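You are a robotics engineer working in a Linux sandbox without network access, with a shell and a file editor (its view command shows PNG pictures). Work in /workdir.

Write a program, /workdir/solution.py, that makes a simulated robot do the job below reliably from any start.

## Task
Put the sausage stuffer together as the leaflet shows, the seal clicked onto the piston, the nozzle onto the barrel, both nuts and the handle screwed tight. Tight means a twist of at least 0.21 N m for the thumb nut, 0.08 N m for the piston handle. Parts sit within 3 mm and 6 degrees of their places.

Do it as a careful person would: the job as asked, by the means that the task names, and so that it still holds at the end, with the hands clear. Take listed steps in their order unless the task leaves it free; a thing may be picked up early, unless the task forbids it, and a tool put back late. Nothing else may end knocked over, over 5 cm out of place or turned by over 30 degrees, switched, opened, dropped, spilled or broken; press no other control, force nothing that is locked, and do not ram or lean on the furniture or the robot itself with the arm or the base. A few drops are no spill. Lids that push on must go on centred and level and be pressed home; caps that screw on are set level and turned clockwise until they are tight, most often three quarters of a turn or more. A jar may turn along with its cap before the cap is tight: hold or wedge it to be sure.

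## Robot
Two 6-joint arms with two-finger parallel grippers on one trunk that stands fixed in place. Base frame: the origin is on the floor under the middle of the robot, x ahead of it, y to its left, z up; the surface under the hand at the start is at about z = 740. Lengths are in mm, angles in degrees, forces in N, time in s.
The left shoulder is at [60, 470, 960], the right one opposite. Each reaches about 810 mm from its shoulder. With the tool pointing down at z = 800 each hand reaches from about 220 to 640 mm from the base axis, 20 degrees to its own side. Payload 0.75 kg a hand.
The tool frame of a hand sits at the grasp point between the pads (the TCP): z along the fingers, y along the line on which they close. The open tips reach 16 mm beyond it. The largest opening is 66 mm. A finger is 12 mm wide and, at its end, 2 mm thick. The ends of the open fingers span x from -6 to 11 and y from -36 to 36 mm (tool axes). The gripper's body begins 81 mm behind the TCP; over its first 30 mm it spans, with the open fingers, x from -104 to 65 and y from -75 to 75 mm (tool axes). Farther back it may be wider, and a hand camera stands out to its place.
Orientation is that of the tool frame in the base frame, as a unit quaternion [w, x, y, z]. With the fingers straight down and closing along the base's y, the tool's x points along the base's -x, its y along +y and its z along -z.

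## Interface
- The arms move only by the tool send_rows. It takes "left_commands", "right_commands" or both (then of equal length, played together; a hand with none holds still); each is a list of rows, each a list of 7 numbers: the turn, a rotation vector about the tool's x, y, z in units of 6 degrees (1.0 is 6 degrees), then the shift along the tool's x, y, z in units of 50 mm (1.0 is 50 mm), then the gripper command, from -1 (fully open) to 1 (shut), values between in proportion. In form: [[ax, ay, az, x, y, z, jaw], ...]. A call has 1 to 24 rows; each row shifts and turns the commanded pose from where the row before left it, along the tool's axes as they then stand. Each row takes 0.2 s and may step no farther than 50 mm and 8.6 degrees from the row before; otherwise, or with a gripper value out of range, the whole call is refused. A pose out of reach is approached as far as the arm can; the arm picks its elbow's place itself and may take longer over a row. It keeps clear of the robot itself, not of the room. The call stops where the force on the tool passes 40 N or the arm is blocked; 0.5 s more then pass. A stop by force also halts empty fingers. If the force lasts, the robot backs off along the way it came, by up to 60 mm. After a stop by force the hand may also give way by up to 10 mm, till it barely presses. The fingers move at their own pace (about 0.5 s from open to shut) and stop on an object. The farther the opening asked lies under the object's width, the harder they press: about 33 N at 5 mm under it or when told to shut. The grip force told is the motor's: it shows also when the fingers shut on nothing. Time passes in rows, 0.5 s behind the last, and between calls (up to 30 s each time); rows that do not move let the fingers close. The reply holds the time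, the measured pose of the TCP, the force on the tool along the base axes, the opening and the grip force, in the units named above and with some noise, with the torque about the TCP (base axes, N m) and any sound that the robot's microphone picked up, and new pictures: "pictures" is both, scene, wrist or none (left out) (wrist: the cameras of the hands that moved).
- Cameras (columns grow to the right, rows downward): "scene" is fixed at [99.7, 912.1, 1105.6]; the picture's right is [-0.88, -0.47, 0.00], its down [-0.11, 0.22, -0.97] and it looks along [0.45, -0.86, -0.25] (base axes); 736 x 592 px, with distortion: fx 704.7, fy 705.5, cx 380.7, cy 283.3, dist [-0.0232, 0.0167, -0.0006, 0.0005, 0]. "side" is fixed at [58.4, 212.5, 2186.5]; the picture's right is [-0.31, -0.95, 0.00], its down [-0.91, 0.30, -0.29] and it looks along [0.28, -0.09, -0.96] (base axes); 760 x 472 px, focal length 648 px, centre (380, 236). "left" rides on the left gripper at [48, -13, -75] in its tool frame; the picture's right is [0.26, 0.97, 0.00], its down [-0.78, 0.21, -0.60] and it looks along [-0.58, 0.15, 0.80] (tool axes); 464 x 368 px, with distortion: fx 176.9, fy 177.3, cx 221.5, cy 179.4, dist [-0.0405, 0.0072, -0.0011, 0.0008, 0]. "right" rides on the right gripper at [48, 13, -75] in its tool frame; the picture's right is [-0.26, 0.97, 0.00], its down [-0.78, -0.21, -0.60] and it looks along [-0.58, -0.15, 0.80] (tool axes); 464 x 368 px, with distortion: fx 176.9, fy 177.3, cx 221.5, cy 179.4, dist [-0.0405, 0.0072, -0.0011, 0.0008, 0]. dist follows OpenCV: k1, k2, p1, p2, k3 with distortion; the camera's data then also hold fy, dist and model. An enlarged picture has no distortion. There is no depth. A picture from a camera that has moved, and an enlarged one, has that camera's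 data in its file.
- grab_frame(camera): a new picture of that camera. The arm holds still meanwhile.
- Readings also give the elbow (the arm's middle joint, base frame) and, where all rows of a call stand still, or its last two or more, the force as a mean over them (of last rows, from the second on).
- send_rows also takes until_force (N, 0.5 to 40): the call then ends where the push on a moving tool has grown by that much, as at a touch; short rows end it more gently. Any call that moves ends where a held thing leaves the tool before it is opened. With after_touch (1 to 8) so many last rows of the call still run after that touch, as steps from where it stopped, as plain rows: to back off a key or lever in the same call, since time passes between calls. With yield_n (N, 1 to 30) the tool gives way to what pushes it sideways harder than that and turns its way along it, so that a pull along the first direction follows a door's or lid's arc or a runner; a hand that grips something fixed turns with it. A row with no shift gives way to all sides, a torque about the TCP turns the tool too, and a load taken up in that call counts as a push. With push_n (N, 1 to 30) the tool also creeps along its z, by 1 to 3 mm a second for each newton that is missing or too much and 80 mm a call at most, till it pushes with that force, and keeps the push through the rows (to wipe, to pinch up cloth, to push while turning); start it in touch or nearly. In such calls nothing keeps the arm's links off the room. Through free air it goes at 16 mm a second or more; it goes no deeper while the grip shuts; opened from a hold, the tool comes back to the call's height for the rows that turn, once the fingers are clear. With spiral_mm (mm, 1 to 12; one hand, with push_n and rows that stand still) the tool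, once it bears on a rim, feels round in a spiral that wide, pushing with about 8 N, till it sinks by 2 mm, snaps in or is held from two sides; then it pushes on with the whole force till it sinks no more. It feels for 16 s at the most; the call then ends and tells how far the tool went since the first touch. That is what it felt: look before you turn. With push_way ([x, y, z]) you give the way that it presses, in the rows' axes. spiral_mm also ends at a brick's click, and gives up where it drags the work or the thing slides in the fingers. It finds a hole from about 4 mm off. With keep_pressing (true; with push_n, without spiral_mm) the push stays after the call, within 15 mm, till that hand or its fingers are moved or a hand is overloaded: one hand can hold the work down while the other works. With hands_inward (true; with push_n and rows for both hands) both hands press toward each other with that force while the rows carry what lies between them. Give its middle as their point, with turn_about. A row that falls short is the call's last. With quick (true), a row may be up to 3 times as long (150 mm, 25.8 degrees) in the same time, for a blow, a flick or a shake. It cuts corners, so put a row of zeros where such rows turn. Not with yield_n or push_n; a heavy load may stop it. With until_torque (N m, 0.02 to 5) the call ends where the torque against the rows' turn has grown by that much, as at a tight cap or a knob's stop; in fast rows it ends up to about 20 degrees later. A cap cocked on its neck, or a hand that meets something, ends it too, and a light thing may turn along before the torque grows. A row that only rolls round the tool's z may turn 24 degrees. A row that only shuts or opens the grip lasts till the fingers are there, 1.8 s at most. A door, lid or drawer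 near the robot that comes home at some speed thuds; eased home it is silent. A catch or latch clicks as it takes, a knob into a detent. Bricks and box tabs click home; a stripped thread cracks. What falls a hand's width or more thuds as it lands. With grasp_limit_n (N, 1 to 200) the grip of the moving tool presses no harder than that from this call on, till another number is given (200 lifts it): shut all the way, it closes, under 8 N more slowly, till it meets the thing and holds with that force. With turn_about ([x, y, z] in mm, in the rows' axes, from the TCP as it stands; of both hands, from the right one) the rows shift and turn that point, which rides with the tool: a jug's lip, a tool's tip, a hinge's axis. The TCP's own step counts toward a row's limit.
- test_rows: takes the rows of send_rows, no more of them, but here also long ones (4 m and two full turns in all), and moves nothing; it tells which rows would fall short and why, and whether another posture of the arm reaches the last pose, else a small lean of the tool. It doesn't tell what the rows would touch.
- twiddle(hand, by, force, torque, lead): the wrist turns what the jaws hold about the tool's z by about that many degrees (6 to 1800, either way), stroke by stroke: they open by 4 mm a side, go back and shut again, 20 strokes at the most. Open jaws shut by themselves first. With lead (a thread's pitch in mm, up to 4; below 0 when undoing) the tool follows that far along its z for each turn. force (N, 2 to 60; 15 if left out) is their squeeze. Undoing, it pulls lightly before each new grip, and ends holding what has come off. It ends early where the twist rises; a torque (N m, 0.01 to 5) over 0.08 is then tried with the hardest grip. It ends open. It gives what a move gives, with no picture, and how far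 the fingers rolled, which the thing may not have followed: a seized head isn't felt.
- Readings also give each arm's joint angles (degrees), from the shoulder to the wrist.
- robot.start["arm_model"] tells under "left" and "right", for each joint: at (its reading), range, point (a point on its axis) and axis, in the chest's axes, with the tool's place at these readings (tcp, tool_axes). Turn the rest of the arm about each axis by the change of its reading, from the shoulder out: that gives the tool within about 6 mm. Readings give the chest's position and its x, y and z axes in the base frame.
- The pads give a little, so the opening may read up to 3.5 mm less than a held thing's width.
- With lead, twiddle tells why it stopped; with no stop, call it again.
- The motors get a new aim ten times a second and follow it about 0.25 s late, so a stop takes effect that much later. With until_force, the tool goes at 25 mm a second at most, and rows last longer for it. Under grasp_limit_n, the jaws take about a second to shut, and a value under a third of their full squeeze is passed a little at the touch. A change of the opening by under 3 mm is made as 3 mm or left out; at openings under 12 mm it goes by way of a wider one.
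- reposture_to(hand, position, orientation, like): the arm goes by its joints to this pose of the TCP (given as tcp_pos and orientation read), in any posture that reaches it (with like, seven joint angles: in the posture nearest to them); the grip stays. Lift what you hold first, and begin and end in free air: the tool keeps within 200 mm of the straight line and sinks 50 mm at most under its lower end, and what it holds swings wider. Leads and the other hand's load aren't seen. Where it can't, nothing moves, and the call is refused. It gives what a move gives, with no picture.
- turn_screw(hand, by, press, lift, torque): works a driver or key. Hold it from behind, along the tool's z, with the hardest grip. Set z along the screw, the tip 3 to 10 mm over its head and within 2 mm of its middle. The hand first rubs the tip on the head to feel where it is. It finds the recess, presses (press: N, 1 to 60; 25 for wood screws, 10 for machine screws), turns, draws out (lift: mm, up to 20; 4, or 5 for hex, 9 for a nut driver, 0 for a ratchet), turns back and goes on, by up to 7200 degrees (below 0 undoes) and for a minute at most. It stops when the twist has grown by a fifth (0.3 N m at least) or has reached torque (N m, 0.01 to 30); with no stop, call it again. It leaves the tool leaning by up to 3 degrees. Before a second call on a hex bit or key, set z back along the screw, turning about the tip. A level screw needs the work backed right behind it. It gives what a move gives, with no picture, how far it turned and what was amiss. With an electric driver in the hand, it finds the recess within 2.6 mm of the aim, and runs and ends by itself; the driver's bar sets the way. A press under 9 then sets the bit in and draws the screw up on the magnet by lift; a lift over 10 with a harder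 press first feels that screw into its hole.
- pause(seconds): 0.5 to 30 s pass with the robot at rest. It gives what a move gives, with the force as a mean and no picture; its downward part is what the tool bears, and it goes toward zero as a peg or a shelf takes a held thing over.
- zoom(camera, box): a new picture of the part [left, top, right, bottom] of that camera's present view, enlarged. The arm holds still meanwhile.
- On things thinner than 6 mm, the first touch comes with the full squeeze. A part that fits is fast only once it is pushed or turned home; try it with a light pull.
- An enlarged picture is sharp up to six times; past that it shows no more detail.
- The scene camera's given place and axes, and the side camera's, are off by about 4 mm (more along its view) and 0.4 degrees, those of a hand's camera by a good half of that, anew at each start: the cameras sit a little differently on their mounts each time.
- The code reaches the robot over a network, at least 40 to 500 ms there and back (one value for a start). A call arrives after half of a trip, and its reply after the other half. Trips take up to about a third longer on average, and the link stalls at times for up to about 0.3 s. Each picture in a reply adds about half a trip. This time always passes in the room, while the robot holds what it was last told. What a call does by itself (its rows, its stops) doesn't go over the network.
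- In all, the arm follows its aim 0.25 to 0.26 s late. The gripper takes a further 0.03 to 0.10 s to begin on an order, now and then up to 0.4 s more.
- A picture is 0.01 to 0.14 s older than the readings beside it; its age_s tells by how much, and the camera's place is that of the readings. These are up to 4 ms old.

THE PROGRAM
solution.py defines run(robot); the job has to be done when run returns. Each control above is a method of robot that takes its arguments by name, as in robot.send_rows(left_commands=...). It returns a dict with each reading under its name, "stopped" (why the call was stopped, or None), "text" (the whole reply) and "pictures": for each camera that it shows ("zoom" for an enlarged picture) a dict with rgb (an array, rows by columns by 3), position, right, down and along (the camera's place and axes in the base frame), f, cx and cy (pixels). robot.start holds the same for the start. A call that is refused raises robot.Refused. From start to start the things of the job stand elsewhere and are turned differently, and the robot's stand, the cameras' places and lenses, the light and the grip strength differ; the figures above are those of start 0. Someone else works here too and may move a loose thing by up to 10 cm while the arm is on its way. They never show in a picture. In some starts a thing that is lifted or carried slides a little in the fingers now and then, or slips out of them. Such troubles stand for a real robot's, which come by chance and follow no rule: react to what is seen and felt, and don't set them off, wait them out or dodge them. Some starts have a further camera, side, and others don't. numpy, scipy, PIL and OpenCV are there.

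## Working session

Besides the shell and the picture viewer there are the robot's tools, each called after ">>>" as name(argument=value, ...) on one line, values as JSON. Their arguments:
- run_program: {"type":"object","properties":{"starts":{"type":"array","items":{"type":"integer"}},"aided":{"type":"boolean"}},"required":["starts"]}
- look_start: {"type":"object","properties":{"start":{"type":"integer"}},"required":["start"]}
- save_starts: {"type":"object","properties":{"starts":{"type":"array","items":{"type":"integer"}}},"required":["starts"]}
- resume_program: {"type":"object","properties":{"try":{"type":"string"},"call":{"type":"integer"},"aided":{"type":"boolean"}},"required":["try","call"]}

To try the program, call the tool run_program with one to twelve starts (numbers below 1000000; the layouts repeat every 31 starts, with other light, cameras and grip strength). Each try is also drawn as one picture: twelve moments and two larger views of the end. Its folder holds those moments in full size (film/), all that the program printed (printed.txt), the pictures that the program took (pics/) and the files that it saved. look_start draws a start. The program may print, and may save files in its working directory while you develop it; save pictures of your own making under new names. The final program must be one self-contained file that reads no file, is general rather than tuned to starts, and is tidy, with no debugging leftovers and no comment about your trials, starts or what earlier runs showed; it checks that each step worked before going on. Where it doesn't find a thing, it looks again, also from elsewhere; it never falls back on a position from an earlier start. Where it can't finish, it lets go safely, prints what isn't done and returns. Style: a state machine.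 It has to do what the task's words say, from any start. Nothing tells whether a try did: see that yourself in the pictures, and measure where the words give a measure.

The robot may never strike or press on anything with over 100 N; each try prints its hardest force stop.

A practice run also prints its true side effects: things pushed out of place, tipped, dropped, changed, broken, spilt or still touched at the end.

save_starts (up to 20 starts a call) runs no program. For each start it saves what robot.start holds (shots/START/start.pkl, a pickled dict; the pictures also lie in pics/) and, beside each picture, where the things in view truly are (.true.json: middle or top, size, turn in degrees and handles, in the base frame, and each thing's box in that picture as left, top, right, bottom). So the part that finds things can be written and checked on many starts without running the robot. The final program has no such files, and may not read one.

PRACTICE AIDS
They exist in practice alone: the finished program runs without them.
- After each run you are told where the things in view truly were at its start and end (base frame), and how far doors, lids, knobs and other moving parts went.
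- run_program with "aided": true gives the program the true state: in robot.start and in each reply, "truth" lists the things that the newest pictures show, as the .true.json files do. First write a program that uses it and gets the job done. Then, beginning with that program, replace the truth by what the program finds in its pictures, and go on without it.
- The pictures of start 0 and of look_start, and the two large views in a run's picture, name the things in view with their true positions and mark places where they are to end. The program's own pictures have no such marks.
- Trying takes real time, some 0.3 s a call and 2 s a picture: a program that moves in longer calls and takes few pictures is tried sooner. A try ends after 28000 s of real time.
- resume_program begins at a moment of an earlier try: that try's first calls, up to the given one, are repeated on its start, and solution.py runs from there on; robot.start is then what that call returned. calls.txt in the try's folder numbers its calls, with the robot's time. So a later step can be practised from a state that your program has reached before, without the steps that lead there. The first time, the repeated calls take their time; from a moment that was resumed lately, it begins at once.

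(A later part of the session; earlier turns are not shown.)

```bash
cd /workdir && grep -n "passed its limit\|STATE\|TROUBLE\|REACH\|DRAGGED\|RECOVERED" runs/067_start2012/log.txt | cut -c1-210 | head -40; awk '/STATE NUT/{f=1} f' runs/067_start2012/log.txt | cut -c1-190 | head -50
```

```text
2:STATE SURVEY clock 0 real 0
88:STATE BASE clock 82 real 141
89: REACH base left cost 0.5 lean 50 (435.3 81.2 739.9 | yaw 65.8 tilt 0.2) to (354.0 47.7 740.0 | yaw 15.3 tilt 0.0) call 47
96: DRAGGED (351.6 44.1 739.9 | yaw 15.4 tilt 0.1) planned (354.0 47.7 740.0 | yaw 15.3 tilt 0.0)
98:STATE BASE clock 121 real 200
100:STATE BARREL clock 121 real 203
101: REACH barrel left cost 0.0 lean 0 (528.0 508.8 744.0 | yaw 173.6 tilt 0.3) to (351.6 44.1 758.9 | yaw 15.4 tilt 0.1) call 65
136:  call 107 send_rows stopped in row 9 (left hand): the force on the tool passed its limit at 40 N (the readings are from after the stop); the commanded pose is now the measured one stopped in row 9 (left ha
143:TROUBLE BARREL Trouble('the barrel stops short of its seat') call 111
146:STATE RECOVER clock 188 real 317
155: RECOVERED BASE barrel(317.3 449.8 959.2 | yaw 121.5 tilt 3.7)
157:STATE BASE clock 198 real 355
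165:  call 132 send_rows stopped in row 4 (left hand): the force on the tool passed its limit at 42 N (the readings are from after the stop); the commanded pose is now the measured one stopped in row 4 (left ha
166:  call 133 send_rows stopped in row 3 (left hand): the force on the tool passed its limit at 49 N (the readings are from after the stop); the commanded pose is now the measured one stopped in row 3 (left ha
170:STATE BARREL clock 225 real 404
171: REACH barrel left cost 0.0 lean 0 (339.6 477.6 744.0 | yaw 95.8 tilt 0.3) to (352.2 44.7 759.0 | yaw 15.4 tilt 0.1) call 141
203:STATE NOZZLE clock 280 real 504
204: REACH nozzle left cost 1.2 lean 0 (431.7 377.8 764.0 | yaw 176.3 tilt 0.0) to (405.1 59.5 781.2 | yaw 15.6 tilt 0.1) call 179
229:STATE SEAL clock 338 real 608
230: REACH seal right cost 3.8 lean 44 (532.2 -151.5 744.0 | yaw 0.1 tilt 0.1) to (540.4 -299.6 761.1 | yaw 33.4 tilt 0.1) call 221
258:STATE PISTON clock 451 real 832
259: REACH piston right cost 0.8 lean 40 (539.6 -300.3 744.1 | yaw -7.1 tilt 0.1) to (351.6 43.8 763.0 | yaw 31.1 tilt 0.1) call 288
280:STATE BRIDGE clock 515 real 974
281: REACH bridge right cost 1.9 lean 30 (453.5 -231.4 744.0 | yaw 4.3 tilt 0.8) to (351.2 43.5 890.1 | yaw 16.0 tilt 0.1) call 328
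311:STATE NUT clock 590 real 1131
312: REACH first nut left cost 3.1 lean 0 (301.7 415.1 743.9 | yaw 20.4 tilt 0.1) to (332.2 116.4 904.2 | yaw -44.9 tilt 0.2) call 380
341:TROUBLE NUT Trouble('the first nut is not on its stud') call 440
344:STATE RECOVER clock 712 real 1388
416: RECOVERED NUT first nut(275.3 178.4 755.6 | yaw -64.1 tilt 90.7)
418:STATE NUT clock 756 real 1474
419:TROUBLE NUT OutOfReach("the first nut can't be brought to its place") call 468
422:STATE RECOVER clock 756 real 1474
497: RECOVERED NUT first nut(274.5 177.7 755.2 | yaw -70.6 tilt 85.6)
499:STATE NUT clock 783 real 1516
500:TROUBLE NUT OutOfReach("the first nut can't be brought to its place") call 485
503:STATE BASE clock 783 real 1516
505:STATE NUT clock 783 real 1549
506:TROUBLE NUT OutOfReach("the first nut can't be brought to its place") call 485
509:STATE RECOVER clock 783 real 1550
517: RECOVERED NUT first nut(274.9 178.6 753.5 | yaw -70.9 tilt 85.3)
STATE NUT clock 590 real 1131
 REACH first nut left cost 3.1 lean 0 (301.7 415.1 743.9 | yaw 20.4 tilt 0.1) to (332.2 116.4 904.2 | yaw -44.9 tilt 0.2) call 380
  pic 192 left f=907: first nut* 0.61 n160 s2.9 w40 17.2 4.5 -0.4 -0.0 -0.0 -15.3
  pic 193 left f=679: first nut* 0.56 n190 s0.5 w3 0.1 -0.1 0.1 -0.0 -0.1 -0.3
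  pic 194 left f=904: first nut 1.00 n270 s5.9 w23 1.5 0.1 -5.3 0.1 0.2 -1.0
  gripped tool (318.9 426.0 763.7 | yaw 153.2 tilt 180.0) open 26.9 F [ 0.2 -0.3  0.1] M [0.03 0.06 0.  ] call 394
  pic 195 left f=570: first nut 0.86 n164 s2.4 w9 2.5 -1.4 -3.0 -0.4 -0.5 -0.0
  pic 196 left f=587: first nut 0.89 n168 s0.6 w5 0.2 -0.1 -0.5 0.0 0.2 0.1
  pic 197 left f=518: base 0.76 n217 s0.9 w2 -0.3 -0.9 0.6 -0.1 0.1 0.1
  pic 198 left f=592: first nut 0.73 n169 s0.2 w5 0.1 -0.0 -0.2 -0.0 -0.0 0.0
  pic 199 left f=467: base 0.84 n121 s0.7 w2 0.3 0.0 -1.0 0.0 -0.0 -0.0; first nut 0.74 n134 s0.2 w2 0.1 -0.1 -0.2 -0.0 -0.0 0.0
  pic 200 scene f=4073: base 0.88 n131 s0.9 w3 -0.0 -0.1 0.0 -0.0 0.0 0.1; first nut REJECT 0.40 n122 s1.9 w2 -0.4 -0.0 -0.9 0.0 -0.1 0.0
  pic 201 right f=885: base 0.76 n69 s0.7 w5 0.3 -0.4 0.2 0.0 -0.0 -0.0; first nut 0.51 n109 s2.9 w3 -1.1 0.0 -2.1 0.0 -0.1 -0.1
  pic 202 right f=1046: base REJECT 0.61 n31 s0.7 w4 -0.5 -0.3 0.9 0.0 0.0 0.1; first nut 0.49 n95 s0.6 w4 -0.1 0.4 0.5 -0.0 0.0 0.1
  pic 203 right f=1059: base REJECT 0.65 n47 s0.6 w12 0.0 0.5 0.9 0.0 -0.0 -0.0; first nut REJECT 0.42 n115 s0.7 w4 -0.6 -0.0 -0.4 0.1 0.1 -0.0
  pic 204 left f=462: base 0.83 n113 s1.0 w1 -0.0 -0.2 -1.7 -0.0 0.0 0.0; first nut 0.70 n132 s0.1 w2 0.0 -0.0 0.1 -0.0 -0.0 -0.0
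  pic 205 scene f=4073: base 0.89 n128 s0.5 w3 0.1 0.1 -0.1 -0.0 0.0 0.1; first nut REJECT 0.38 n102 s0.5 w2 -0.4 0.2 0.1 0.0 -0.1 0.0
  pic 206 right f=1059: base 0.65 n47 s0.8 w4 -0.3 -0.5 1.2 0.0 -0.0 0.0; first nut REJECT 0.41 n112 s0.9 w3 -0.4 0.1 -0.6 0.1 0.1 0.0
  pic 207 right f=886: base 0.76 n65 s2.0 w4 0.8 0.1 -2.5 -0.0 0.1 0.1; first nut REJECT 0.13 n102 s1.3 w3 -0.0 -0.1 0.9 0.0 0.0 0.0
  pic 208 right f=886: base 0.64 n68 s0.8 w4 -0.2 0.2 1.0 0.0 -0.0 -0.0; first nut REJECT 0.28 n116 s1.2 w3 -0.1 -0.1 -0.9 -0.0 0.0 -0.0
  lined up sd[0.3 0.3 0.5 0.4 0.4 0.4] first nut h 10.7 (0.3 -0.5 10.7 | yaw 0.1 tilt 0.3) F [-0.2  0.1  0.2] open 26.9 call 423
  push(6, 3) first nut h 3.2 (2.0 1.1 3.2 | yaw 0.1 tilt 0.5) F [ 0.  -0.6  2. ] open 26.9 call 424
  MADE WAY right go > fit_screw > start_thread > claim
  started first nut h 3.6 (2.8 0.0 3.6 | yaw 80.2 tilt 0.8) F [-0.3  0.2 -0.4] open 26.9 call 429
  call 432 send_rows None heard: thud
  pic 209 scene f=4092: base 1.01 n99 s0.3 w2 -0.2 -0.3 0.2 0.0 0.0 0.0; first nut* REJECT 0.15 n151 s2.2 w11 -8.7 1.9 -0.1 -0.1 -0.4 -3.3
  pic 210 left f=337: base 0.81 n102 s0.5 w2 -0.2 -0.4 0.4 -0.0 0.0 0.0; first nut* REJECT 0.15 n126 s2.8 w14 1.3 8.5 -0.2 -0.5 0.2 -0.5
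  pic 211 right f=958: base 1.21 n41 s0.4 w3 0.1 0.4 -0.2 0.0 0.0 0.0; first nut* REJECT 0.04 n97 s2.2 w9 6.9 3.0 -1.5 -0.2 0.3 2.1
  pic 212 right f=947: base REJECT 0.00 n0 s0.0 w0 0.0 0.0 0.0 0.0 0.0 0.0; first nut* REJECT 0.06 n119 s0.5 w4 0.4 0.0 -0.6 0.0 -0.1 0.1
  pic 213 right f=948: base 0.84 n42 s0.4 w5 -0.2 -0.3 0.4 -0.0 -0.0 0.0; first nut* REJECT 0.13 n111 s0.7 w3 -0.2 0.0 -0.7 0.1 0.2 -0.5
TROUBLE NUT Trouble('the first nut is not on its stud') call 440
   at run > go > fit_screw > run_down > regrip > look
SAVED 440 at call 440
STATE RECOVER clock 712 real 1388
  pic 214 scene f=2055: base 0.82 n706 s1.0 w1 0.2 0.5 -0.3 0.1 0.0 0.0
  pic 215 scene f=4069: first nut* REJECT 0.06 n153 s1.3 w4 0.4 0.3 -1.0 -0.4 0.2 0.7
  pic 216 left f=1059: first nut* REJECT 0.16 n138 s1.9 w14 1.2 -6.1 -0.5 0.3 -0.1 -1.6
  pic 217 left f=1044: first nut* REJECT 0.26 n126 s1.1 w14 -3.1 -2.8 -0.2 -0.1 0.1 -0.4
  pic 218 left f=1044: first nut* REJECT 0.27 n126 s1.1 w14 -2.8 -2.8 -0.6 -0.1 -0.0 -0.4
  pic 219 scene f=4073: first nut* REJECT 0.07 n152 s2.1 w9 -0.2 0.1 5.0 -0.0 -0.2 -0.1
  pic 220 left f=1058: first nut* REJECT 0.20 n89 s0.8 w11 -0.0 -1.5 0.3 0.5 0.0 -9.6
  pic 221 left f=1059: first nut* REJECT 0.17 n126 s2.6 w11 0.1 -4.9 -5.3 1.2 0.2 6.6
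  pic 222 sweep left first nut f=397 step 2.8 1.3s: 0.90 (277 178); 0.51 (201 213); 0.49 (199 99)
  pic 223 sweep left first nut f=1041 step 2.1 0.1s: 1.17 (278 177)
  pic 224 try left first nut tilt58 level f=1041 score 0.42 n113 s0.9 (278.1 177.6 748.5 | yaw -89.2 tilt 57.9)
  pic 225 try left first nut tilt58 lean f=1041 score 0.48 n123 s1.2 (278.7 177.4 748.9 | yaw -85.7 tilt 59.6)
  pic 226 try left first nut tilt0 level f=1041 score 0.48 n101 s0.3 (270.0 170.4 739.8 | yaw 31.2 tilt 0.0)
  pic 227 try left first nut tilt0 lean f=1041 score 0.49 n93 s0.4 (270.4 170.3 739.8 | yaw 31.4 tilt 1.8)
  pic 228 try left first nut tilt180 level f=1041 score 0.43 n145 s0.7 (270.2 171.3 759.7 | yaw 30.5 tilt 180.0)
  pic 229 try left first nut tilt180 lean f=1041 score 0.44 n140 s0.7 (270.0 171.4 760.2 | yaw 31.9 tilt 177.4)
```

```bash
cd /workdir; ls; wc -l src/*.py; diff -rq src src_066 | head
```

```text
all.txt
both.sh
build.py
calfit.pkl
dev_solution.py
e1.py
e2.py
e3.py
e4.py
e5.py
e6.py
ed.py
final.py
final_052.py
k1.py
lay.py
layouts.pkl
log.txt
m.sh
mont.py
o2.py
offline.py
ov
pics
rep.sh
runs
shots
solution.py
src
src_033
src_035
src_038
src_039
src_040
src_041
src_042
src_044
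src_051
src_066
src_old
start0
t1.py
t10.py
t11.py
t12.py
t13.py
t14.py
t15.py
t16.py
t17.py
t18.py
t19.py
t2.py
t20.py
t21.py
t22.py
t23.py
t24.py
t25.py
t26.py
t27.py
t28.py
t3.py
t30.py
t31.py
t32.py
t33.py
t34.py
t35.py
t36.py
t37.py
t4.py
t40.py
t41.py
t42.py
t43.py
t44.py
t45.py
t5.py
t6.py
t7.py
t8.py
t9.py
unused.py
v
zp.py
   234 src/arm.py
    66 src/dev.py
   163 src/drag.py
   195 src/find.py
   227 src/fitting.py
   172 src/hands.py
   174 src/harness.py
   421 src/job.py
   204 src/kin.py
   116 src/parts.py
    49 src/parts0.py
   302 src/plan.py
   198 src/rig.py
   177 src/room.py
   101 src/route.py
   231 src/see.py
   123 src/see0.py
   103 src/shapes.py
   219 src/world.py
  3475 total
Files src/__pycache__/job.cpython-313.pyc and src_066/__pycache__/job.cpython-313.pyc differ
```

```bash
cd /workdir; cat src/job.py
```

```text
from fitting import *

# ------------------------------------------------------- the state machine

STATE_OF = {"barrel": "BARREL", "nozzle": "NOZZLE", "seal": "SEAL", "piston": "PISTON", "bridge": "BRIDGE",
            NUTS[0]: "NUT", NUTS[1]: "NUT", "handle": "HANDLE"}
BESIDE = {"left": ("barrel", "nozzle", NUTS[0]), "right": ("piston", "bridge", "seal", "handle", NUTS[1])}
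MIDDLE = region((440, 0), (130, 230))
WHOLE_TABLE = [region((420, y), (220, 170)) for y in (0, 300, -300, 520, -520)]
MOST_TROUBLES, MOST_DRAGS = 16, 9


class OutOfReach(NoWay):
    """A part can't be brought to its seat with the base where it is."""


class Job(Hands):
    """Each state does one step, checks it, and returns the next state."""

    def __init__(self, robot):
        super().__init__(robot)
        self.done, self.troubles, self.drags, self.surveyed = set(), Counter(), 0, False
        self.states = {"SURVEY": self.survey, "BASE": self.site_base, "BARREL": self.fit_barrel,
                       "NOZZLE": self.fit_nozzle, "SEAL": self.fit_seal, "PISTON": self.fit_piston,
                       "BRIDGE": self.fit_bridge, "NUT": self.fit_screw, "HANDLE": self.fit_screw,
                       "CHECK": self.check, "RECOVER": self.recover, "GIVE UP": self.give_up}

    def run(self, state="SURVEY"):
        while state != "END":
            print(state)
            try:
                state = self.states[state]()
            except Exception as trouble:
                print("trouble:", trouble)
                state = self.after_trouble(state, trouble)
        print("not done: " + ", ".join(self.todo) if self.todo else "the stuffer is together")

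    def after_trouble(self, state, trouble):
        self.troubles[state] += 1
        if state == "GIVE UP":
            return "END"
        self.world.dead_ends += getattr(trouble, "dead_ends", ())
        if self.troubles[state] > 6 or sum(self.troubles.values()) > MOST_TROUBLES:
            return "GIVE UP"
        return "BASE" if isinstance(trouble, OutOfReach) and state != "BASE" and self.troubles[state] % 2 else "RECOVER"

    @property
    def todo(self):
        return [name for name in LOOSE_PARTS if name not in self.done]

    def next_step(self, finished=None):
        if finished:
            self.done.add(finished)
            self.world.dead_ends = []
        return STATE_OF[self.todo[0]] if self.todo else "CHECK"

    # Finding things

    def search(self, names, areas, any_way_up=False):
        """Look in the given areas first, then all over the table."""
        for area, views in [(area, 3) for area in areas] + [(area, 2) for area in WHOLE_TABLE]:
            if self.find(names, area, views, any_way_up):
                return
            any_way_up = True
        raise Trouble("not found: " + ", ".join(name for name in names if name not in self.world.parts))

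    def calibrate(self, hand):
        """Learn an arm's errors from the base and from its own fingers."""
        points, earlier = ball(self.world.pose("base")[:3, 3] + 50 * UP, 110), []
        self.look(hand, [hand])
        while len(earlier) < 4 and self.overview(points, None, earlier, [hand]) == hand:
            if self.look(hand, ["base"]):
                return
        self.world.forget("base")
        raise Trouble(f"the {hand} camera doesn't see the base")

    def survey(self):
        world = self.world
        for hand, arm in self.arms.items():
            self.withdraw(hand, max(TABLE + 300 - arm.pose[2, 3], 1), up=True)
        for hand in sorted(SIDE, key=lambda hand: -SIDE[hand] * self.arms[hand].pose[1, 3]):
            self.park(hand)
        if "base" not in world.parts:
            self.scan("scene", ["base"], MIDDLE, cover(MIDDLE, 110), False)
            self.search(["base"], [MIDDLE])
        for hand, side in SIDE.items():
            self.calibrate(hand)
            tray = hand + " tray"
            if not self.find([tray], region(world.pose("base")[:2, 3] + (-35, 340 * side), (100, 85)), 4):
                raise Trouble(f"the {tray} is not found")
            self.find(BESIDE[hand], region(world.pose(tray)[:2, 3] - (10, 45 * side), (190, 205)))
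        self.search(LOOSE_PARTS, [region(world.pose("base")[:2, 3], (200, 220))])
        self.surveyed = True
        return "BASE"

    # Placing the base

    def site_base(self):
        for hand, arm in self.arms.items():
            if arm.holding:
                self.put_away(hand)
        _, goal, drag = Siting(self.world).plan() if self.drags < MOST_DRAGS else (None, None, None)
        if drag is None:
            return self.next_step()
        self.drags += 1
        for name in drag.blockers[:1]:
            swept = self.world
            for k, T in enumerate([*drag.move.way[::3], drag.move.way[-1], goal]):
                swept = swept.imagine(f"{k} base", T)
            spots = Planner(swept).spots(name)
            moves = Planner(self.world.imagine("base", goal)).moves(name, 3, Planner(self.world), spots)
            if not moves:
                raise NoWay(f"the {name} can't be moved out of the base's way")
            self.relay(name, moves[0])
        if not drag.blockers:
            self.drag(drag)
        return "BASE"

    # Fitting the parts

    def bring(self, name):
        """Fetch a part, by way of other places if need be, and hold it before its seat."""
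        for hand, arm in self.arms.items():
            if arm.holding and (arm.holding != name or self.troubles[STATE_OF[name]] % 2 == 0):
                self.put_away(hand)
        for _ in range(8):
            try:
                insertion = self.carry_on(name) if self.holder(name) else self.fetch(name)
            except OutOfReach:
                raise
            except NoWay as trouble:
                print("planning again:", trouble)
                self.world.dead_ends += trouble.dead_ends
                continue
            if insertion:
                return insertion
        raise Trouble(f"the {name} could not be fetched")

    def fetch(self, name):
        """Make the first move with a part. If it sits part way in its seat, it is only taken hold of."""
        world, moves = self.world, Planner(self.world).moves(name)
        if not moves:
            move = name == "barrel" and rank(world.pose(name)) == 1 and Planner(world).swivel()
            if not move:
                raise OutOfReach(f"the {name} can't be brought to its place")
            return self.swivel(move)
        if len(moves) > 1:
            return self.relay(name, moves[0])
        if not is_within(world, name, JOINTS[kind_of(name)].entry):
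            return self.take(name, moves[0])
        self.take(name, moves[0], 0)
        return Insertion(self, moves[0].hand, nearest_seat(world, name))

    def carry_on(self, name):
        """Carry a held part to its seat, or put it down if the hand can't take it there."""
        world, hand, joint, planner = self.world, self.holder(name), JOINTS[kind_of(name)], Planner(self.world)
        ways = planner.ways_in(name)
        wound = -SIDE[hand] * world.postures(hand, ways[:, -1] @ inv(world.locals[name]))[:, 5]
        way = planner.onward(hand, ways, joint.mating, np.nan_to_num(wound + 160) / 25 * (kind_of(name) in SCREWS))
        if way is None:
            world.dead_ends += [(hand, T) for T in ways[:1, -1] @ inv(world.locals[name])]
        if way is None or (kind_of(name) in SCREWS and tilt_of(world.locals[name]) < 155):
            return self.put_away(hand)
        insertion = Insertion(self, hand, inv(world.pose(joint.target)) @ way[-1])
        insertion.arrive()
        return insertion

    def is_seated(self, name):
        """See whether a part sits in its place."""
        world, joint = self.world, JOINTS[kind_of(name)]
        world.loosen(name, (1.5, 1.5, 2, 1, 1, 2))
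        needed = np.maximum(joint.precision, (0.7, 0.7, 0.8, 1, 1, 1))
        seen = self.measure(name, joint.target, np.eye(4), needed, free=self.free_hands())
        return seen and is_within(world, name, 2.5)

    def leave(self, insertion, distance=50.0):
        """Let go of a fitted part and check it."""
        world, name = self.world, insertion.name
        self.let_go(insertion.hand, insertion.joint.target)
        self.withdraw(insertion.hand, distance)
        world.put(name, insertion.seat, EXACT, insertion.joint.target)
        world.loosen("base", 0.5 * np.array(NUDGED))
        if not (self.is_seated(name) or self.is_seated(name)):
            world.attach(name, None)
            raise Trouble(f"the {name} is not in its seat")
        return self.next_step(name)

    def fit_barrel(self):
        insertion = self.bring("barrel")
        insertion.enter(insertion.joint.entry)
        insertion.sink(3)
        return self.leave(insertion)

    def fit_nozzle(self):
        insertion = self.bring("nozzle")
        insertion.enter(insertion.joint.entry)
        snaps = self.snaps
        for down in (0.2, 0.5):
            for force in (5, 10, 13, 16, 19, 22, 25):
                if self.snaps == snaps and insertion.height > -4:
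                    insertion.push(0, force, down * force)
            insertion.arm.push(insertion.arm.pose)
            if self.snaps > snaps:
                return self.leave(insertion)
            self.world.loosen("base", NUDGED)
            self.check_load(insertion.hand)
            insertion.measure(0, (0.7, 0.7, 0.7, 99, 1, 1))
        insertion.arm.push(insertion.tool(insertion.joint.entry + 10))
        raise Trouble("the nozzle does not click on")

    def fit_seal(self):
        world = self.world
        if self.seal_is_centred():
            world.attach("seal", "piston")
        else:
            insertion = self.thread_seal()
            insertion.arm.glide(insertion.tool(22), 10)
            self.check_load(insertion.hand)
            insertion.line_up(3, (0.4, 0.4, 0.5, 0.7, 0.7, 99))
            insertion.push(0)
            self.let_go(insertion.hand, "piston", 8)
            insertion.arm.glide(shift(z=15) @ insertion.arm.pose)
            self.withdraw(insertion.hand)
        for _ in range(3):
            if self.press_seal():
                return self.next_step("seal")
        raise Trouble("the seal does not click on")

    def seal_is_centred(self):
        """Whether the seal lies squarely enough round the piston's head to be pressed home."""
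        out, beside, askew = misfit(self.world, "seal")
        return not self.holder("seal") and out < 0 and beside < 2.2 and askew < 11

    def thread_seal(self):
        """Get the seal into a hand and round the piston's rod, or over its end."""
        world = self.world
        if self.holder("seal") or misfit(world, "seal")[1] > 25:
            insertion = self.bring("seal")
            insertion.line_up(insertion.joint.entry)
            return insertion
        piston, seat = world.pose("piston"), nearest_seat(world, "seal")
        ways = [[piston @ shift(z=height) @ seat @ rz(angle) for height in (22, 0)] for angle in (0, 20, -20)]
        move = Planner(world).choose("seal", ways, ASKEW_GRASPS, ["piston"], extra=np.array([0, 2, 2]))
        if move is None:
            raise NoWay("the seal can't be lifted off the piston's head")
        self.take("seal", move, 25)
        return Insertion(self, move.hand, inv(piston) @ move.way[-1])

    def see_seal(self):
        """Check that the seal lies round the piston's head. Returns its height there."""
        world = self.world
        world.loosen("piston", (1.5, 1.5, 0.1, 0.1, 0.1, 2))
        world.put("seal", shift(z=FLANGE + 1.5) @ rz(yaw_of(world.locals["seal"])), (1.5, 1.5, 4, 4, 4, 1), "piston")
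        near = ball(apply(world.pose("piston"), (0, 0, HUB_TOP)), 50)
        seen = self.measure("seal", "piston", np.eye(4), (0.4, 0.4, 0.3, 0.7, 0.7, 99), near, self.free_hands())
        if not (seen and self.seal_is_centred()):
            world.forget("seal")
            raise Trouble("the seal is not on the piston")
        return world.locals["seal"][2, 3]

    def press_seal(self):
        """Press the seal down with both fingertips. Returns whether it clicked home."""
        world, snaps = self.world, self.snaps
        self.see_seal()
        move = Planner(world).take("seal", [g._replace(cost=RANDOM.uniform(0, 1)) for g in SEAL_PRESSES])
        if move is None:
            raise NoWay("there is no room to press the seal")
        arm = self.arms[move.hand]

        def tool(height):
            seal = shift(z=FLANGE + height - PRESS_GAP) @ rz(yaw_of(world.locals["seal"]))
            return world.pose("piston") @ seal @ move.grasp.pose

        self.park(OTHER[move.hand])
        self.go(move.hand, tool(22) @ shift(z=-BACK_OFF), move.grasp.opening)
        self.look(move.hand, ["piston", "seal"], ball(apply(world.pose("piston"), (0, 0, 40)), 60))
        arm.glide(tool(20))
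        self.look(move.hand, ["piston", "seal"], ball(apply(world.pose("piston"), (0, 0, HUB_TOP)), 45))
        arm.settle(tool(14), 1, loose=UP)
        arm.push(tool(6))
        arm.settle(tool(5), 0.8, loose=UP, tries=3)
        for force in (0, 6, 12, 17, 22, 26):
            if self.snaps == snaps:
                arm.push(tool(0), -force * UP)
        arm.push(tool(22))
        self.withdraw(move.hand)
        return self.see_seal() < FLANGE + (1.5 if self.snaps > snaps else 0.4)

    def fit_piston(self):
        insertion = self.bring("piston")
        insertion.enter(insertion.joint.entry)
        insertion.sink(5)
        return self.leave(insertion)

    def fit_bridge(self):
        insertion = self.bring("bridge")
        seat = insertion.seat
        rod = apply(self.world.relative("piston", "base")[0], (0, 0, ROD_TOP))
        insertion.seat = shift(rod[0], rod[1]) @ seat
        insertion.line_up(insertion.joint.entry)
        insertion.enter(rod[2] - POST_SHOULDER)
        insertion.seat = seat
        insertion.enter(STUD_TOP - POST_SHOULDER, (0.35, 0.35, 1, 0.5, 0.5, 0.25))
        insertion.sink(3)
        return self.leave(insertion, 70)

    def fit_screw(self):
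        world, name = self.world, self.todo[0]
        screw = SCREWS[kind_of(name)]
        if not self.holder(name) and is_within(world, name, JOINTS[kind_of(name)].entry + 2):
            world.attach(name, JOINTS[kind_of(name)].target)
            move = Planner(world).take(name, GRASPS[kind_of(name)], back_off=HOVER)
            if move is None:
                raise OutOfReach(f"the {name} can't be reached on its stud")
            self.park(OTHER[move.hand])
            self.go(move.hand, world.pose(name) @ move.grasp.pose @ shift(z=-26), screw.opening)
            screwing = Screwing(self, move.hand, name)
        else:
            insertion = self.bring(name)
            insertion.start_thread()
            self.let_go(insertion.hand, insertion.joint.target)
            insertion.arm.jaws(screw.opening)
            screwing = Screwing(self, insertion.hand, name)
            screwing.advance(0)
        world.screwing = screwing.hand
        screwing.run_down()
        screwing.tighten()
        world.screwing = None
        if not is_within(world, name, 2.5):
            raise Trouble(f"the {name} is tight, but not in its place")
        return self.next_step(name)

    def check(self):
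        """Look the finished stuffer over, and take the hands away."""
        for name in ("nozzle", "bridge", *NUTS, "handle"):
            if not (self.is_seated(name) or self.is_seated(name)):
                self.done.discard(name)
                raise Trouble(f"the {name} is not in its place any more")
        for hand in SIDE:
            self.park(hand)
        return "END"

    # Troubles

    def clear_hands(self):
        """Open the empty hands, and take both away from the work."""
        for arm in self.arms.values():
            arm.push(arm.pose)
            if not arm.holding and arm.width < 1:
                arm.jaws(arm.opening + 10)
        self.world.screwing = None
        for hand, arm in self.arms.items():
            if Room(self.world, hand).clearance(arm.q, arm.opening, arm.load) < 15:
                self.withdraw(hand, up=bool(arm.holding))
        for hand in sorted(SIDE, key=lambda hand: -SIDE[hand] * self.arms[hand].pose[1, 3]):
            self.park(hand)
            if self.arms[hand].is_free:
                self.arms[hand].jaws(WIDEST)

    def review(self, name):
        """Look whether a part is where the model has it, and forget it if it is not."""
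        world, earlier = self.world, []
        points = ball(apply(world.pose(name), MESH[kind_of(name)].middle), MESH[kind_of(name)].radius + 20)
        for camera in [*self.free_hands(), "scene", None, None]:
            if camera is None:
                camera = self.overview(points, None, earlier)
            elif self.visible(camera, points).mean() < 0.6:
                continue
            fit = self.look(camera, [name], slack=(2, 2, 2, 2, 2, 20) if world.parents[name] else SHOVED).get(name)
            if fit and fit.score > (0.8 if name == "seal" else SURE):
                return
        world.forget(name)

    def find_in_seat(self, name):
        """Look whether a part that was lost near its seat has come to lie in it or over it."""
        world, joint = self.world, JOINTS.get(kind_of(name))
        if joint is None or joint.target not in world.parts:
            return False
        (out, beside, _), last = misfit(world, name), world.locals[name]
        if beside < 25 and -30 < out < joint.entry + 60:
            low, high = (-9, 3) if name == "seal" else (0, np.clip(out, 4, joint.entry))
            world.put(name, frame((low + high) / 2 * joint.out) @ nearest_seat(world, name),
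                      np.r_[1 + (high - low) / 3 * joint.out, 1.5, 1.5, 1.5], joint.target)
            self.review(name)
        if name not in world.parts:
            world.locals[name] = last
        return name in world.parts

    def start_afresh(self, name):
        """Give up what the model says about a part that keeps making trouble."""
        if self.holder(name):
            self.put_away(self.holder(name))
            self.clear_hands()
        self.world.forget(name)

    def recover(self):
        """Clear the hands, see where everything is, and go on with the first step that is not done."""
        world = self.world
        self.clear_hands()
        if not self.surveyed:
            return "SURVEY"
        for name in ("base", *self.todo):
            if name in self.todo[:1] and self.troubles[STATE_OF[name]] % 3 == 2:
                self.start_afresh(name)
            elif name in world.parts and not self.holder(name):
                self.review(name)
            if name not in world.parts and world.parents[name] is None and not self.find_in_seat(name):
                self.search([name], [region(world.locals[name][:3, 3], (140, 140))], name != "base")
        return self.next_step() if self.done else "BASE"

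    def give_up(self):
        self.clear_hands()
        for hand, arm in self.arms.items():
            if arm.holding:
                self.put_away(hand)
                self.park(hand)
        return "END"


def run(robot):
    Job(robot).run()
```

```bash
cd /workdir; cat src/fitting.py src/hands.py
```

```text
from hands import *

# ------------------------------------------------------ fitting and screwing

Screw = namedtuple("Screw", "landmark caught grip period rise opening squeeze press snug tight")
# The part that it is seen against, the height at which its thread has caught, the TCP's height over the thread's
# mouth, the turn between two grips, how far the fingers rise to turn back, their opening, their squeeze and push (N),
# the growth in twist that ends a stroke, and the twist to read when tight, the wrist's friction included (N m).
SCREWS = {"nut": Screw("base", 6, 22, 60, 0, 44, 15, 0, 0.15, 0.45),
          "handle": Screw("bridge", 3.5, 24, 180, 26, 46, HARDEST, 10, 0.1, 0.24)}
PITCH, WRIST_RANGE = 1.25, 158.0


def nearest_seat(world, name):
    T = world.relative(name, JOINTS[kind_of(name)].target)[0]
    return min(JOINTS[kind_of(name)].seats, key=lambda seat: np.linalg.norm(untwist(inv(seat) @ T)))


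def misfit(world, name):
    """How far a part is out of its nearest seat and beside it (mm), and how much askew (degrees)."""
    joint, seat = JOINTS[kind_of(name)], nearest_seat(world, name)
    T = world.relative(name, joint.target)[0]
    off, askew = (T - seat)[:3, 3], untwist(inv(seat) @ T)[3:][np.array(joint.precision[3:]) < 90]
    return off @ joint.out, np.linalg.norm(cross(off, joint.out)), np.linalg.norm(askew)


def is_within(world, name, distance):
    """Whether a part is in line with its seat, and no farther out of it than that."""
    out, beside, askew = misfit(world, name)
    return -6 < out < distance and beside < 6 and askew < 7


class Insertion:
    """A held part on its way into a seat. Heights are distances out of the seat."""

    def __init__(self, hands, hand, seat):
        self.hands, self.world, self.hand, self.arm, self.seat = hands, hands.world, hand, hands.arms[hand], seat
        self.name = self.arm.holding
        self.joint = JOINTS[kind_of(self.name)]
        self.facing = yaw_of(self.world.pose(self.joint.target))

    def place(self, height):
        """Where the part is to be. How the piston is found to be turned doesn't matter for what goes onto it."""
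        T = self.world.pose(self.joint.target)
        if self.joint.target == "piston":
            T = T @ rz(self.facing - yaw_of(T))
        return T @ frame(height * self.joint.out) @ self.seat

    def tool(self, height, spin=0.0):
        return self.place(height) @ rz(spin) @ inv(self.world.relative(self.name, self.hand)[0])

    @property
    def height(self):
        return (self.world.relative(self.name, self.joint.target)[0] - self.seat)[:3, 3] @ self.joint.out

    @property
    def inward(self):
        return -self.world.pose(self.joint.target)[:3, :3] @ self.joint.out

    def arrive(self):
        """Carry the part to just outside its seat, and make sure on the way that the target is still there."""
        hands, hover = self.hands, self.joint.entry + HOVER
        hands.go_near(self.hand, [shift(z=rise) @ self.tool(hover) for rise in (110, 70, 35, 0)])
        hands.check_load(self.hand)
        if not hands.measure(self.joint.target, self.hand, np.eye(4), (4, 4, 4, 9, 9, 99), free=hands.free_hands()):
            raise Trouble(f"the {self.joint.target} is not where it was")
        hands.go(self.hand, self.tool(hover))
        hands.check_load(self.hand)

    def measure(self, height, precision):
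        """See how the part stands to its target. If it isn't seen where it is thought to be, it may have slid."""
        near = ball(self.place(height)[:3, 3], self.joint.span)
        for play in (0.4 * np.array(CREPT), SLID):
            self.world.loosen(self.name, play, self.world.pivot(self.name))
            if self.hands.measure(self.name, self.joint.target, np.eye(4), precision, near, self.hands.free_hands()):
                return
        raise Trouble(f"the {self.name} and the {self.joint.target} can't be seen together")

    def line_up(self, gate, precision=None):
        """Bring the part, by sight, exactly before the place where it meets its target."""
        for gap_left in (10, 5):
            self.arm.glide(self.tool(gate + gap_left))
            self.measure(gate, precision or self.joint.precision)
        self.arm.settle(self.tool(gate + 3), 0.6, self.world.relative(self.name, self.hand)[0][:3, 3], self.inward)

    def push(self, height, force=0.0, down=0.0):
        return self.arm.push(self.tool(height), force * self.inward - down * UP, step=5)

    def enter(self, gate, precision=None):
        """Line the part up and slip it past the place where it may hang."""
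        for attempt in range(4):
            self.line_up(gate, precision)
            self.push(gate - 6, 2)
            if self.height > gate - 3:
                self.push(gate - 6, 6)
            if self.height > gate - 3 and attempt:
                way = self.arm.pose[:3, :3].T @ self.inward
                self.arm.play([self.arm.aim], push_n=6, spiral_mm=3, push_way=[float(x) for x in way])
            if self.height <= gate - 3:
                self.hands.check_load(self.hand)
                if self.height <= gate - 2:
                    return
            self.arm.push(self.tool(gate + 6))
            self.hands.check_load(self.hand)
        raise Trouble(f"the {self.name} won't go onto the {self.joint.target}")

    def sink(self, force):
        """Lower the part onto its seat, and see that it is there."""
        for harder in (1, 2.5):
            self.push(-1, harder * force)
            self.hands.check_load(self.hand)
            if self.height < 2.5:
                self.arm.push(self.arm.pose)
                return
        self.arm.push(self.tool(self.joint.entry + 6))
        raise Trouble(f"the {self.name} stops short of its seat")

    def start_thread(self):
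        """Set a threaded part on its stud and give it the first turn, about the stud's axis."""
        caught = SCREWS[kind_of(self.name)].caught
        self.line_up(self.joint.entry)
        self.push(caught, 3)
        angle, path = 0, [self.arm.q]
        while angle < 280 and -SIDE[self.hand] * path[-1][5] < WRIST_RANGE - 14:
            angle += 7
            try:
                path.append(self.arm.solve(self.tool(caught, -angle), path[-1]))
            except NoWay:
                break
        self.arm.follow(self.arm.claim(path), [3 * self.inward] * len(path))
        self.arm.push(self.arm.pose)


class Screwing:
    """Turns a nut or the handle that sits on its stud down until it is tight."""

    def __init__(self, hands, hand, name):
        self.hands, self.world, self.hand, self.arm, self.name = hands, hands.world, hand, hands.arms[hand], name
        self.joint, self.screw = JOINTS[kind_of(name)], SCREWS[kind_of(name)]
        self.seat = nearest_seat(self.world, name)[:3, 3]

    @property
    def height(self):
        return self.world.locals[self.name][2, 3] - self.seat[2]

    @property
    def wound(self):
        """The wrist's angle, growing clockwise."""
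        return -SIDE[self.hand] * self.arm.q[5]

    def upright(self, rise=0.0):
        """The tool as it is turned now, but squarely over the part."""
        T = self.world.pose(self.name)
        return frame(T[:3, 3] + (self.screw.grip + rise) * UP, swing(self.arm.pose[:3, 2], -UP) @ self.arm.pose[:3, :3])

    def advance(self, angle):
        """Take in that the part has been turned on by an angle."""
        height = max(self.height - angle * PITCH / 360, -0.5)
        T = frame(self.seat + height * UP) @ rz(yaw_of(self.world.locals[self.name]) - angle)
        self.world.put(self.name, T, (0.6, 0.6, 0.8, 1.2, 1.2, 6), self.joint.target)

    def look(self):
        near = ball(self.world.pose(self.name)[:3, 3], 1.3 * self.joint.span)
        if not self.hands.measure(self.name, self.screw.landmark, np.eye(4), (0.8, 0.8, 0.7, 9, 9, 3), near,
                                  self.hands.free_hands()):
            raise Trouble(f"the {self.name} is not on its stud")

    def regrip(self, start, force):
        """Turn the open hand back to about the wrist's angle `start` and grip the part squarely."""
        arm, screw = self.arm, self.screw
        if screw.rise:
            arm.glide(self.upright(screw.rise))
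        square = yaw_of(self.upright()) - yaw_of(self.world.pose(self.name) @ GRASPS[kind_of(self.name)][0].pose)
        arm.roll(start - self.wound + (square - start + self.wound) % screw.period)
        self.look()
        square = yaw_of(self.upright()) - yaw_of(self.world.pose(self.name) @ GRASPS[kind_of(self.name)][0].pose)
        goal = self.upright() @ rz((square + screw.period / 2) % screw.period - screw.period / 2)
        arm.glide(goal)
        arm.settle(goal, 1.0, loose=UP)
        arm.grip(force)
        if abs(arm.opening - GRASPS[kind_of(self.name)][0].width) > 5:
            arm.jaws(screw.opening)
            raise Trouble(f"the fingers did not close on the {self.name}")

    def stroke(self, turning, press):
        """Press, turn by the given function, and let go. Returns what the function does."""
        arm, before = self.arm, self.wound
        if press:
            arm.push(arm.pose, -press * UP)
        result = turning()
        angle = self.wound - before
        arm.push(arm.pose)
        arm.jaws(self.screw.opening)
        self.advance(angle)
        return result

    def run_down(self):
        """Turn the part lightly until it bears on its seat."""
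        jams, low = 0, 0
        for _ in range(int(3600 / max(self.screw.period, 250 - 70 * bool(self.screw.rise))) + 4):
            self.regrip(-WRIST_RANGE, self.screw.squeeze)
            press = max(self.screw.press * (self.height < 2), 3 * (self.height > self.screw.caught))
            low += self.height < 0.3
            free = self.stroke(lambda: self.arm.roll(WRIST_RANGE - self.wound, until_torque=self.screw.snug), press)
            jams += not free
            if (not free and self.height < 1.5) or low > 3:
                return
            if jams > 4:
                break
        raise Trouble(f"the {self.name} does not run down its thread")

    def wrench(self):
        """Turn in small steps until the twist that is read says tight."""
        twists = [0.0]
        while len(twists) < 25 and min(twists[-2:]) < self.screw.tight:
            self.arm.roll(2.5 if twists[-1] > 0.6 * self.screw.tight else 6)
            twists.append(self.arm.torque[2])
        return min(twists[-2:]) >= self.screw.tight

    def tighten(self):
        for _ in range(3):
            self.regrip(-120, HARDEST)
            if self.stroke(self.wrench, 2 * self.screw.press):
                self.hands.withdraw(self.hand)
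                self.look()
                return
        raise Trouble(f"the {self.name} does not get tight")
from find import *

# ---------------------------------------------------- taking and letting go

HARDEST = 200
# The pull on a post that moves the base, across and along the line of the posts, and the lift that eases it (N).
DRAG_FORCES, DRAG_LIFT = np.array([9.0, 15.0, 1.0]), 6.0


class Hands(Finder):
    """Taking, carrying and putting down."""

    def holder(self, name):
        return next((hand for hand, arm in self.arms.items() if arm.holding == name), None)

    def free_hands(self):
        return [hand for hand, arm in self.arms.items() if arm.is_free]

    def go_near(self, hand, goals, opening=None):
        """Travel to the first of some poses that is in reach and clear, or else to the last."""
        arm, room = self.arms[hand], Room(self.world, hand, other_arm=False)
        for T in goals[:-1]:
            q = self.world.postures(hand, T)
            if strain(q) < 12 and room.clearance(q, opening or arm.opening, arm.load, T=T) > 6:
                return self.go(hand, T, opening)
        return self.go(hand, goals[-1], opening)

    def withdraw(self, hand, distance=50.0, up=False):
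        """Move straight out of a tight place by the clearest way: along the fingers if need be, or upwards."""
        arm, room, options = self.arms[hand], Room(self.world, hand), []
        back, inward = -arm.pose[:3, 2], heading(bearing(shoulder(hand) - arm.pose[:3, 3]))
        ways = [UP, UP + back, back] if up else [back, UP + back, UP]
        for k, way in enumerate([*ways, UP + 0.4 * inward, UP + inward]):
            try:
                path = arm.line(frame(distance * unit(way)) @ arm.pose, 10)
            except NoWay:
                continue
            options.append((k - sum(min(room.clearance(q, arm.opening, arm.load), 3) for q in path), k, path))
        if not options or not arm.follow(arm.claim(min(options)[2])):
            raise Trouble(f"the {hand} hand can't draw back")

    def reach_for(self, name, move):
        """Close the fingers on a part, with looks at it on the way."""
        world, hand, grasp, arm = self.world, move.hand, move.grasp, self.arms[move.hand]

        def tool(back):
            return world.pose(name) @ grasp.pose @ shift(z=-back)

        def watch(slack):
            if not self.look(hand, [name], slack=slack):
                raise Trouble(f"the {name} is not where it was")

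        if OTHER[hand] in self.free_hands():
            self.park(OTHER[hand])
        self.go_near(hand, [tool(110), tool(80), tool(BACK_OFF)], grasp.opening)
        watch(SHOVED)
        if not Planner(world).take(name, [grasp], [hand]):
            raise NoWay(f"the {name} can't be taken as planned")
        self.go(hand, tool(BACK_OFF))
        watch(SHOVED)
        arm.glide(tool(28))
        arm.settle(tool(28), 1.5)
        watch(None)
        arm.glide(tool(0), 7)
        arm.settle(tool(0), 0.8)
        arm.grip(HARDEST)
        if abs(arm.opening - grasp.width + 1) > 4 or arm.opening < grasp.width / 2:
            arm.jaws(grasp.opening)
            raise Trouble(f"the fingers did not close on the {name}", (hand, tool(0)))

    def take(self, name, move, lift=40):
        """Pick a part up."""
        world, hand, arm = self.world, move.hand, self.arms[move.hand]
        self.reach_for(name, move)
        held = world.relative(name, hand)[0]
        world.put(name, shift(y=-(held @ move.grasp.pose)[1, 3]) @ held, EXACT, hand)
        world.loosen(name, (1.2, 0.8, 1.2, 3, 3, 3), world.pivot(name))
        arm.holding, arm.held_width = name, arm.opening
        if lift:
            self.withdraw(hand, lift, up=True)
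        self.check_load(hand)

    def check_load(self, hand):
        """See how the held part sits in the fingers now."""
        world, name = self.world, self.arms[hand].holding
        world.loosen(name, CREPT, world.pivot(name))
        if not self.look(hand, [name], slack=SLID):
            world.loosen(name, SLID, world.pivot(name))
            if not self.measure(name, hand, np.eye(4), (1.5, 1.5, 1.5, 9, 9, 9), free=self.free_hands(), slack=SLID):
                raise Trouble(f"the {name} can't be seen in the hand")

    def let_go(self, hand, parent, widest=22.0):
        """Open the fingers as far as there is room for; the part now rests on `parent`."""
        arm = self.arms[hand]
        name, arm.holding = arm.holding, None
        self.world.attach(name, parent)
        room = Room(self.world, hand, table_weight=0)
        widths = [min(arm.opening + more, WIDEST) for more in (8, 12, 17, 22) if more <= widest]
        arm.jaws(max(widths, key=lambda width: room.clearance(arm.q, width) + 0.05 * width))

    def put_down(self, hand, spot):
        """Set the held part down at a pose on the table or a tray."""
        world, arm, name = self.world, self.arms[hand], self.arms[hand].holding

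        def tool(rise):
            return shift(z=rise) @ spot @ inv(world.relative(name, hand)[0])

        self.go(hand, tool(30))
        self.check_load(hand)
        arm.glide(tool(6))
        arm.settle(tool(5), 1.5)
        arm.push(tool(-2), -2 * UP)
        arm.push(arm.pose)
        self.let_go(hand, None)
        self.withdraw(hand)
        world.put(name, spot, EXACT)
        world.loosen(name, (3, 3, 0.3, 0.5, 0.5, 5), world.pivot(name))
        if not self.look(hand, [name], slack=SHOVED):
            raise Trouble(f"the {name} did not stay where it was put")

    def put_away(self, hand):
        """Set the held part down at any free place, if it can be, at one that it can be fitted from."""
        name, planner = self.arms[hand].holding, Planner(self.world)
        spots = planner.spots(name, any_way_up=True)
        extra = np.minimum(planner.prospects(name, spots)[0], 10) + 5 * np.array([rank(T) for T in spots])
        extra += np.linalg.norm(spots[:, :3, 3] - self.arms[hand].pose[:3, 3], axis=1) / 200
        way = planner.onward(hand, np.stack([shift(z=30) @ spots, spots], 1), extra=extra)
        if way is None:
            raise NoWay(f"there is no place to put the {name} down")
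        self.put_down(hand, way[-1])

    def relay(self, name, move):
        self.take(name, move)
        self.put_down(move.hand, move.way[-1])

    def swivel(self, move):
        """Slide the lying barrel round by its outlet."""
        world, arm = self.world, self.arms[move.hand]
        planned = world.pose("barrel")
        self.take("barrel", move, 0)
        held = inv(planned) @ arm.pose
        for T in move.way:
            arm.glide(shift(z=6) @ T @ held)
        arm.push(move.way[-1] @ held)
        self.let_go(move.hand, None)
        self.withdraw(move.hand)
        world.loosen("barrel", (4, 4, 2, 3, 3, 4), world.pivot("barrel"))
        if not self.look(move.hand, ["barrel"], slack=SHOVED):
            raise Trouble("the barrel did not stay where it was slid to")

    def drag(self, drag):
        """Draw the base along by one of its posts."""
        world, hand, arm = self.world, drag.move.hand, self.arms[drag.move.hand]
        planned, post = world.pose("base"), shift(y=drag.post)
        self.reach_for("base", drag.move)
        start, held = world.pose("base"), inv(world.pose("base")) @ arm.pose
        way = start @ inv(planned) @ drag.move.way
        course, path, pulls = (way[-1] @ post - start @ post)[:3, 3], [], []
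        for a, b in zip([start, *way], way):
            path += [arm.solve(blend(a, b, s) @ held, path[-1] if path else None) for s in (0.5, 1)]
            pulls += [b[:3, :3] @ (DRAG_FORCES * unit(DRAG_FORCES * (course @ b[:3, :3]))) + DRAG_LIFT * UP] * 2
        arm.follow(path[:1] * 3 + path, [share * pulls[0] for share in (0.3, 0.6, 0.9)] + pulls)
        arm.push(arm.pose)
        reached = arm.pose @ inv(held)
        middle = apply(reached, post[:3, 3])
        world.put("base", shift(middle[0], middle[1], TABLE) @ rz(yaw_of(reached)) @ inv(post), EXACT)
        world.loosen("base", (3, 3, 0.2, 0.2, 0.2, 3 + len(way)), post)
        arm.jaws(drag.move.grasp.opening)
        self.look("scene", ["base"])
        self.withdraw(hand, 65)
        if not self.measure("base", hand, np.eye(4), (1.5, 1.5, 1.5, 1, 1, 0.7), free=[hand]):
            raise Trouble("the base is not where it was drawn to")
```

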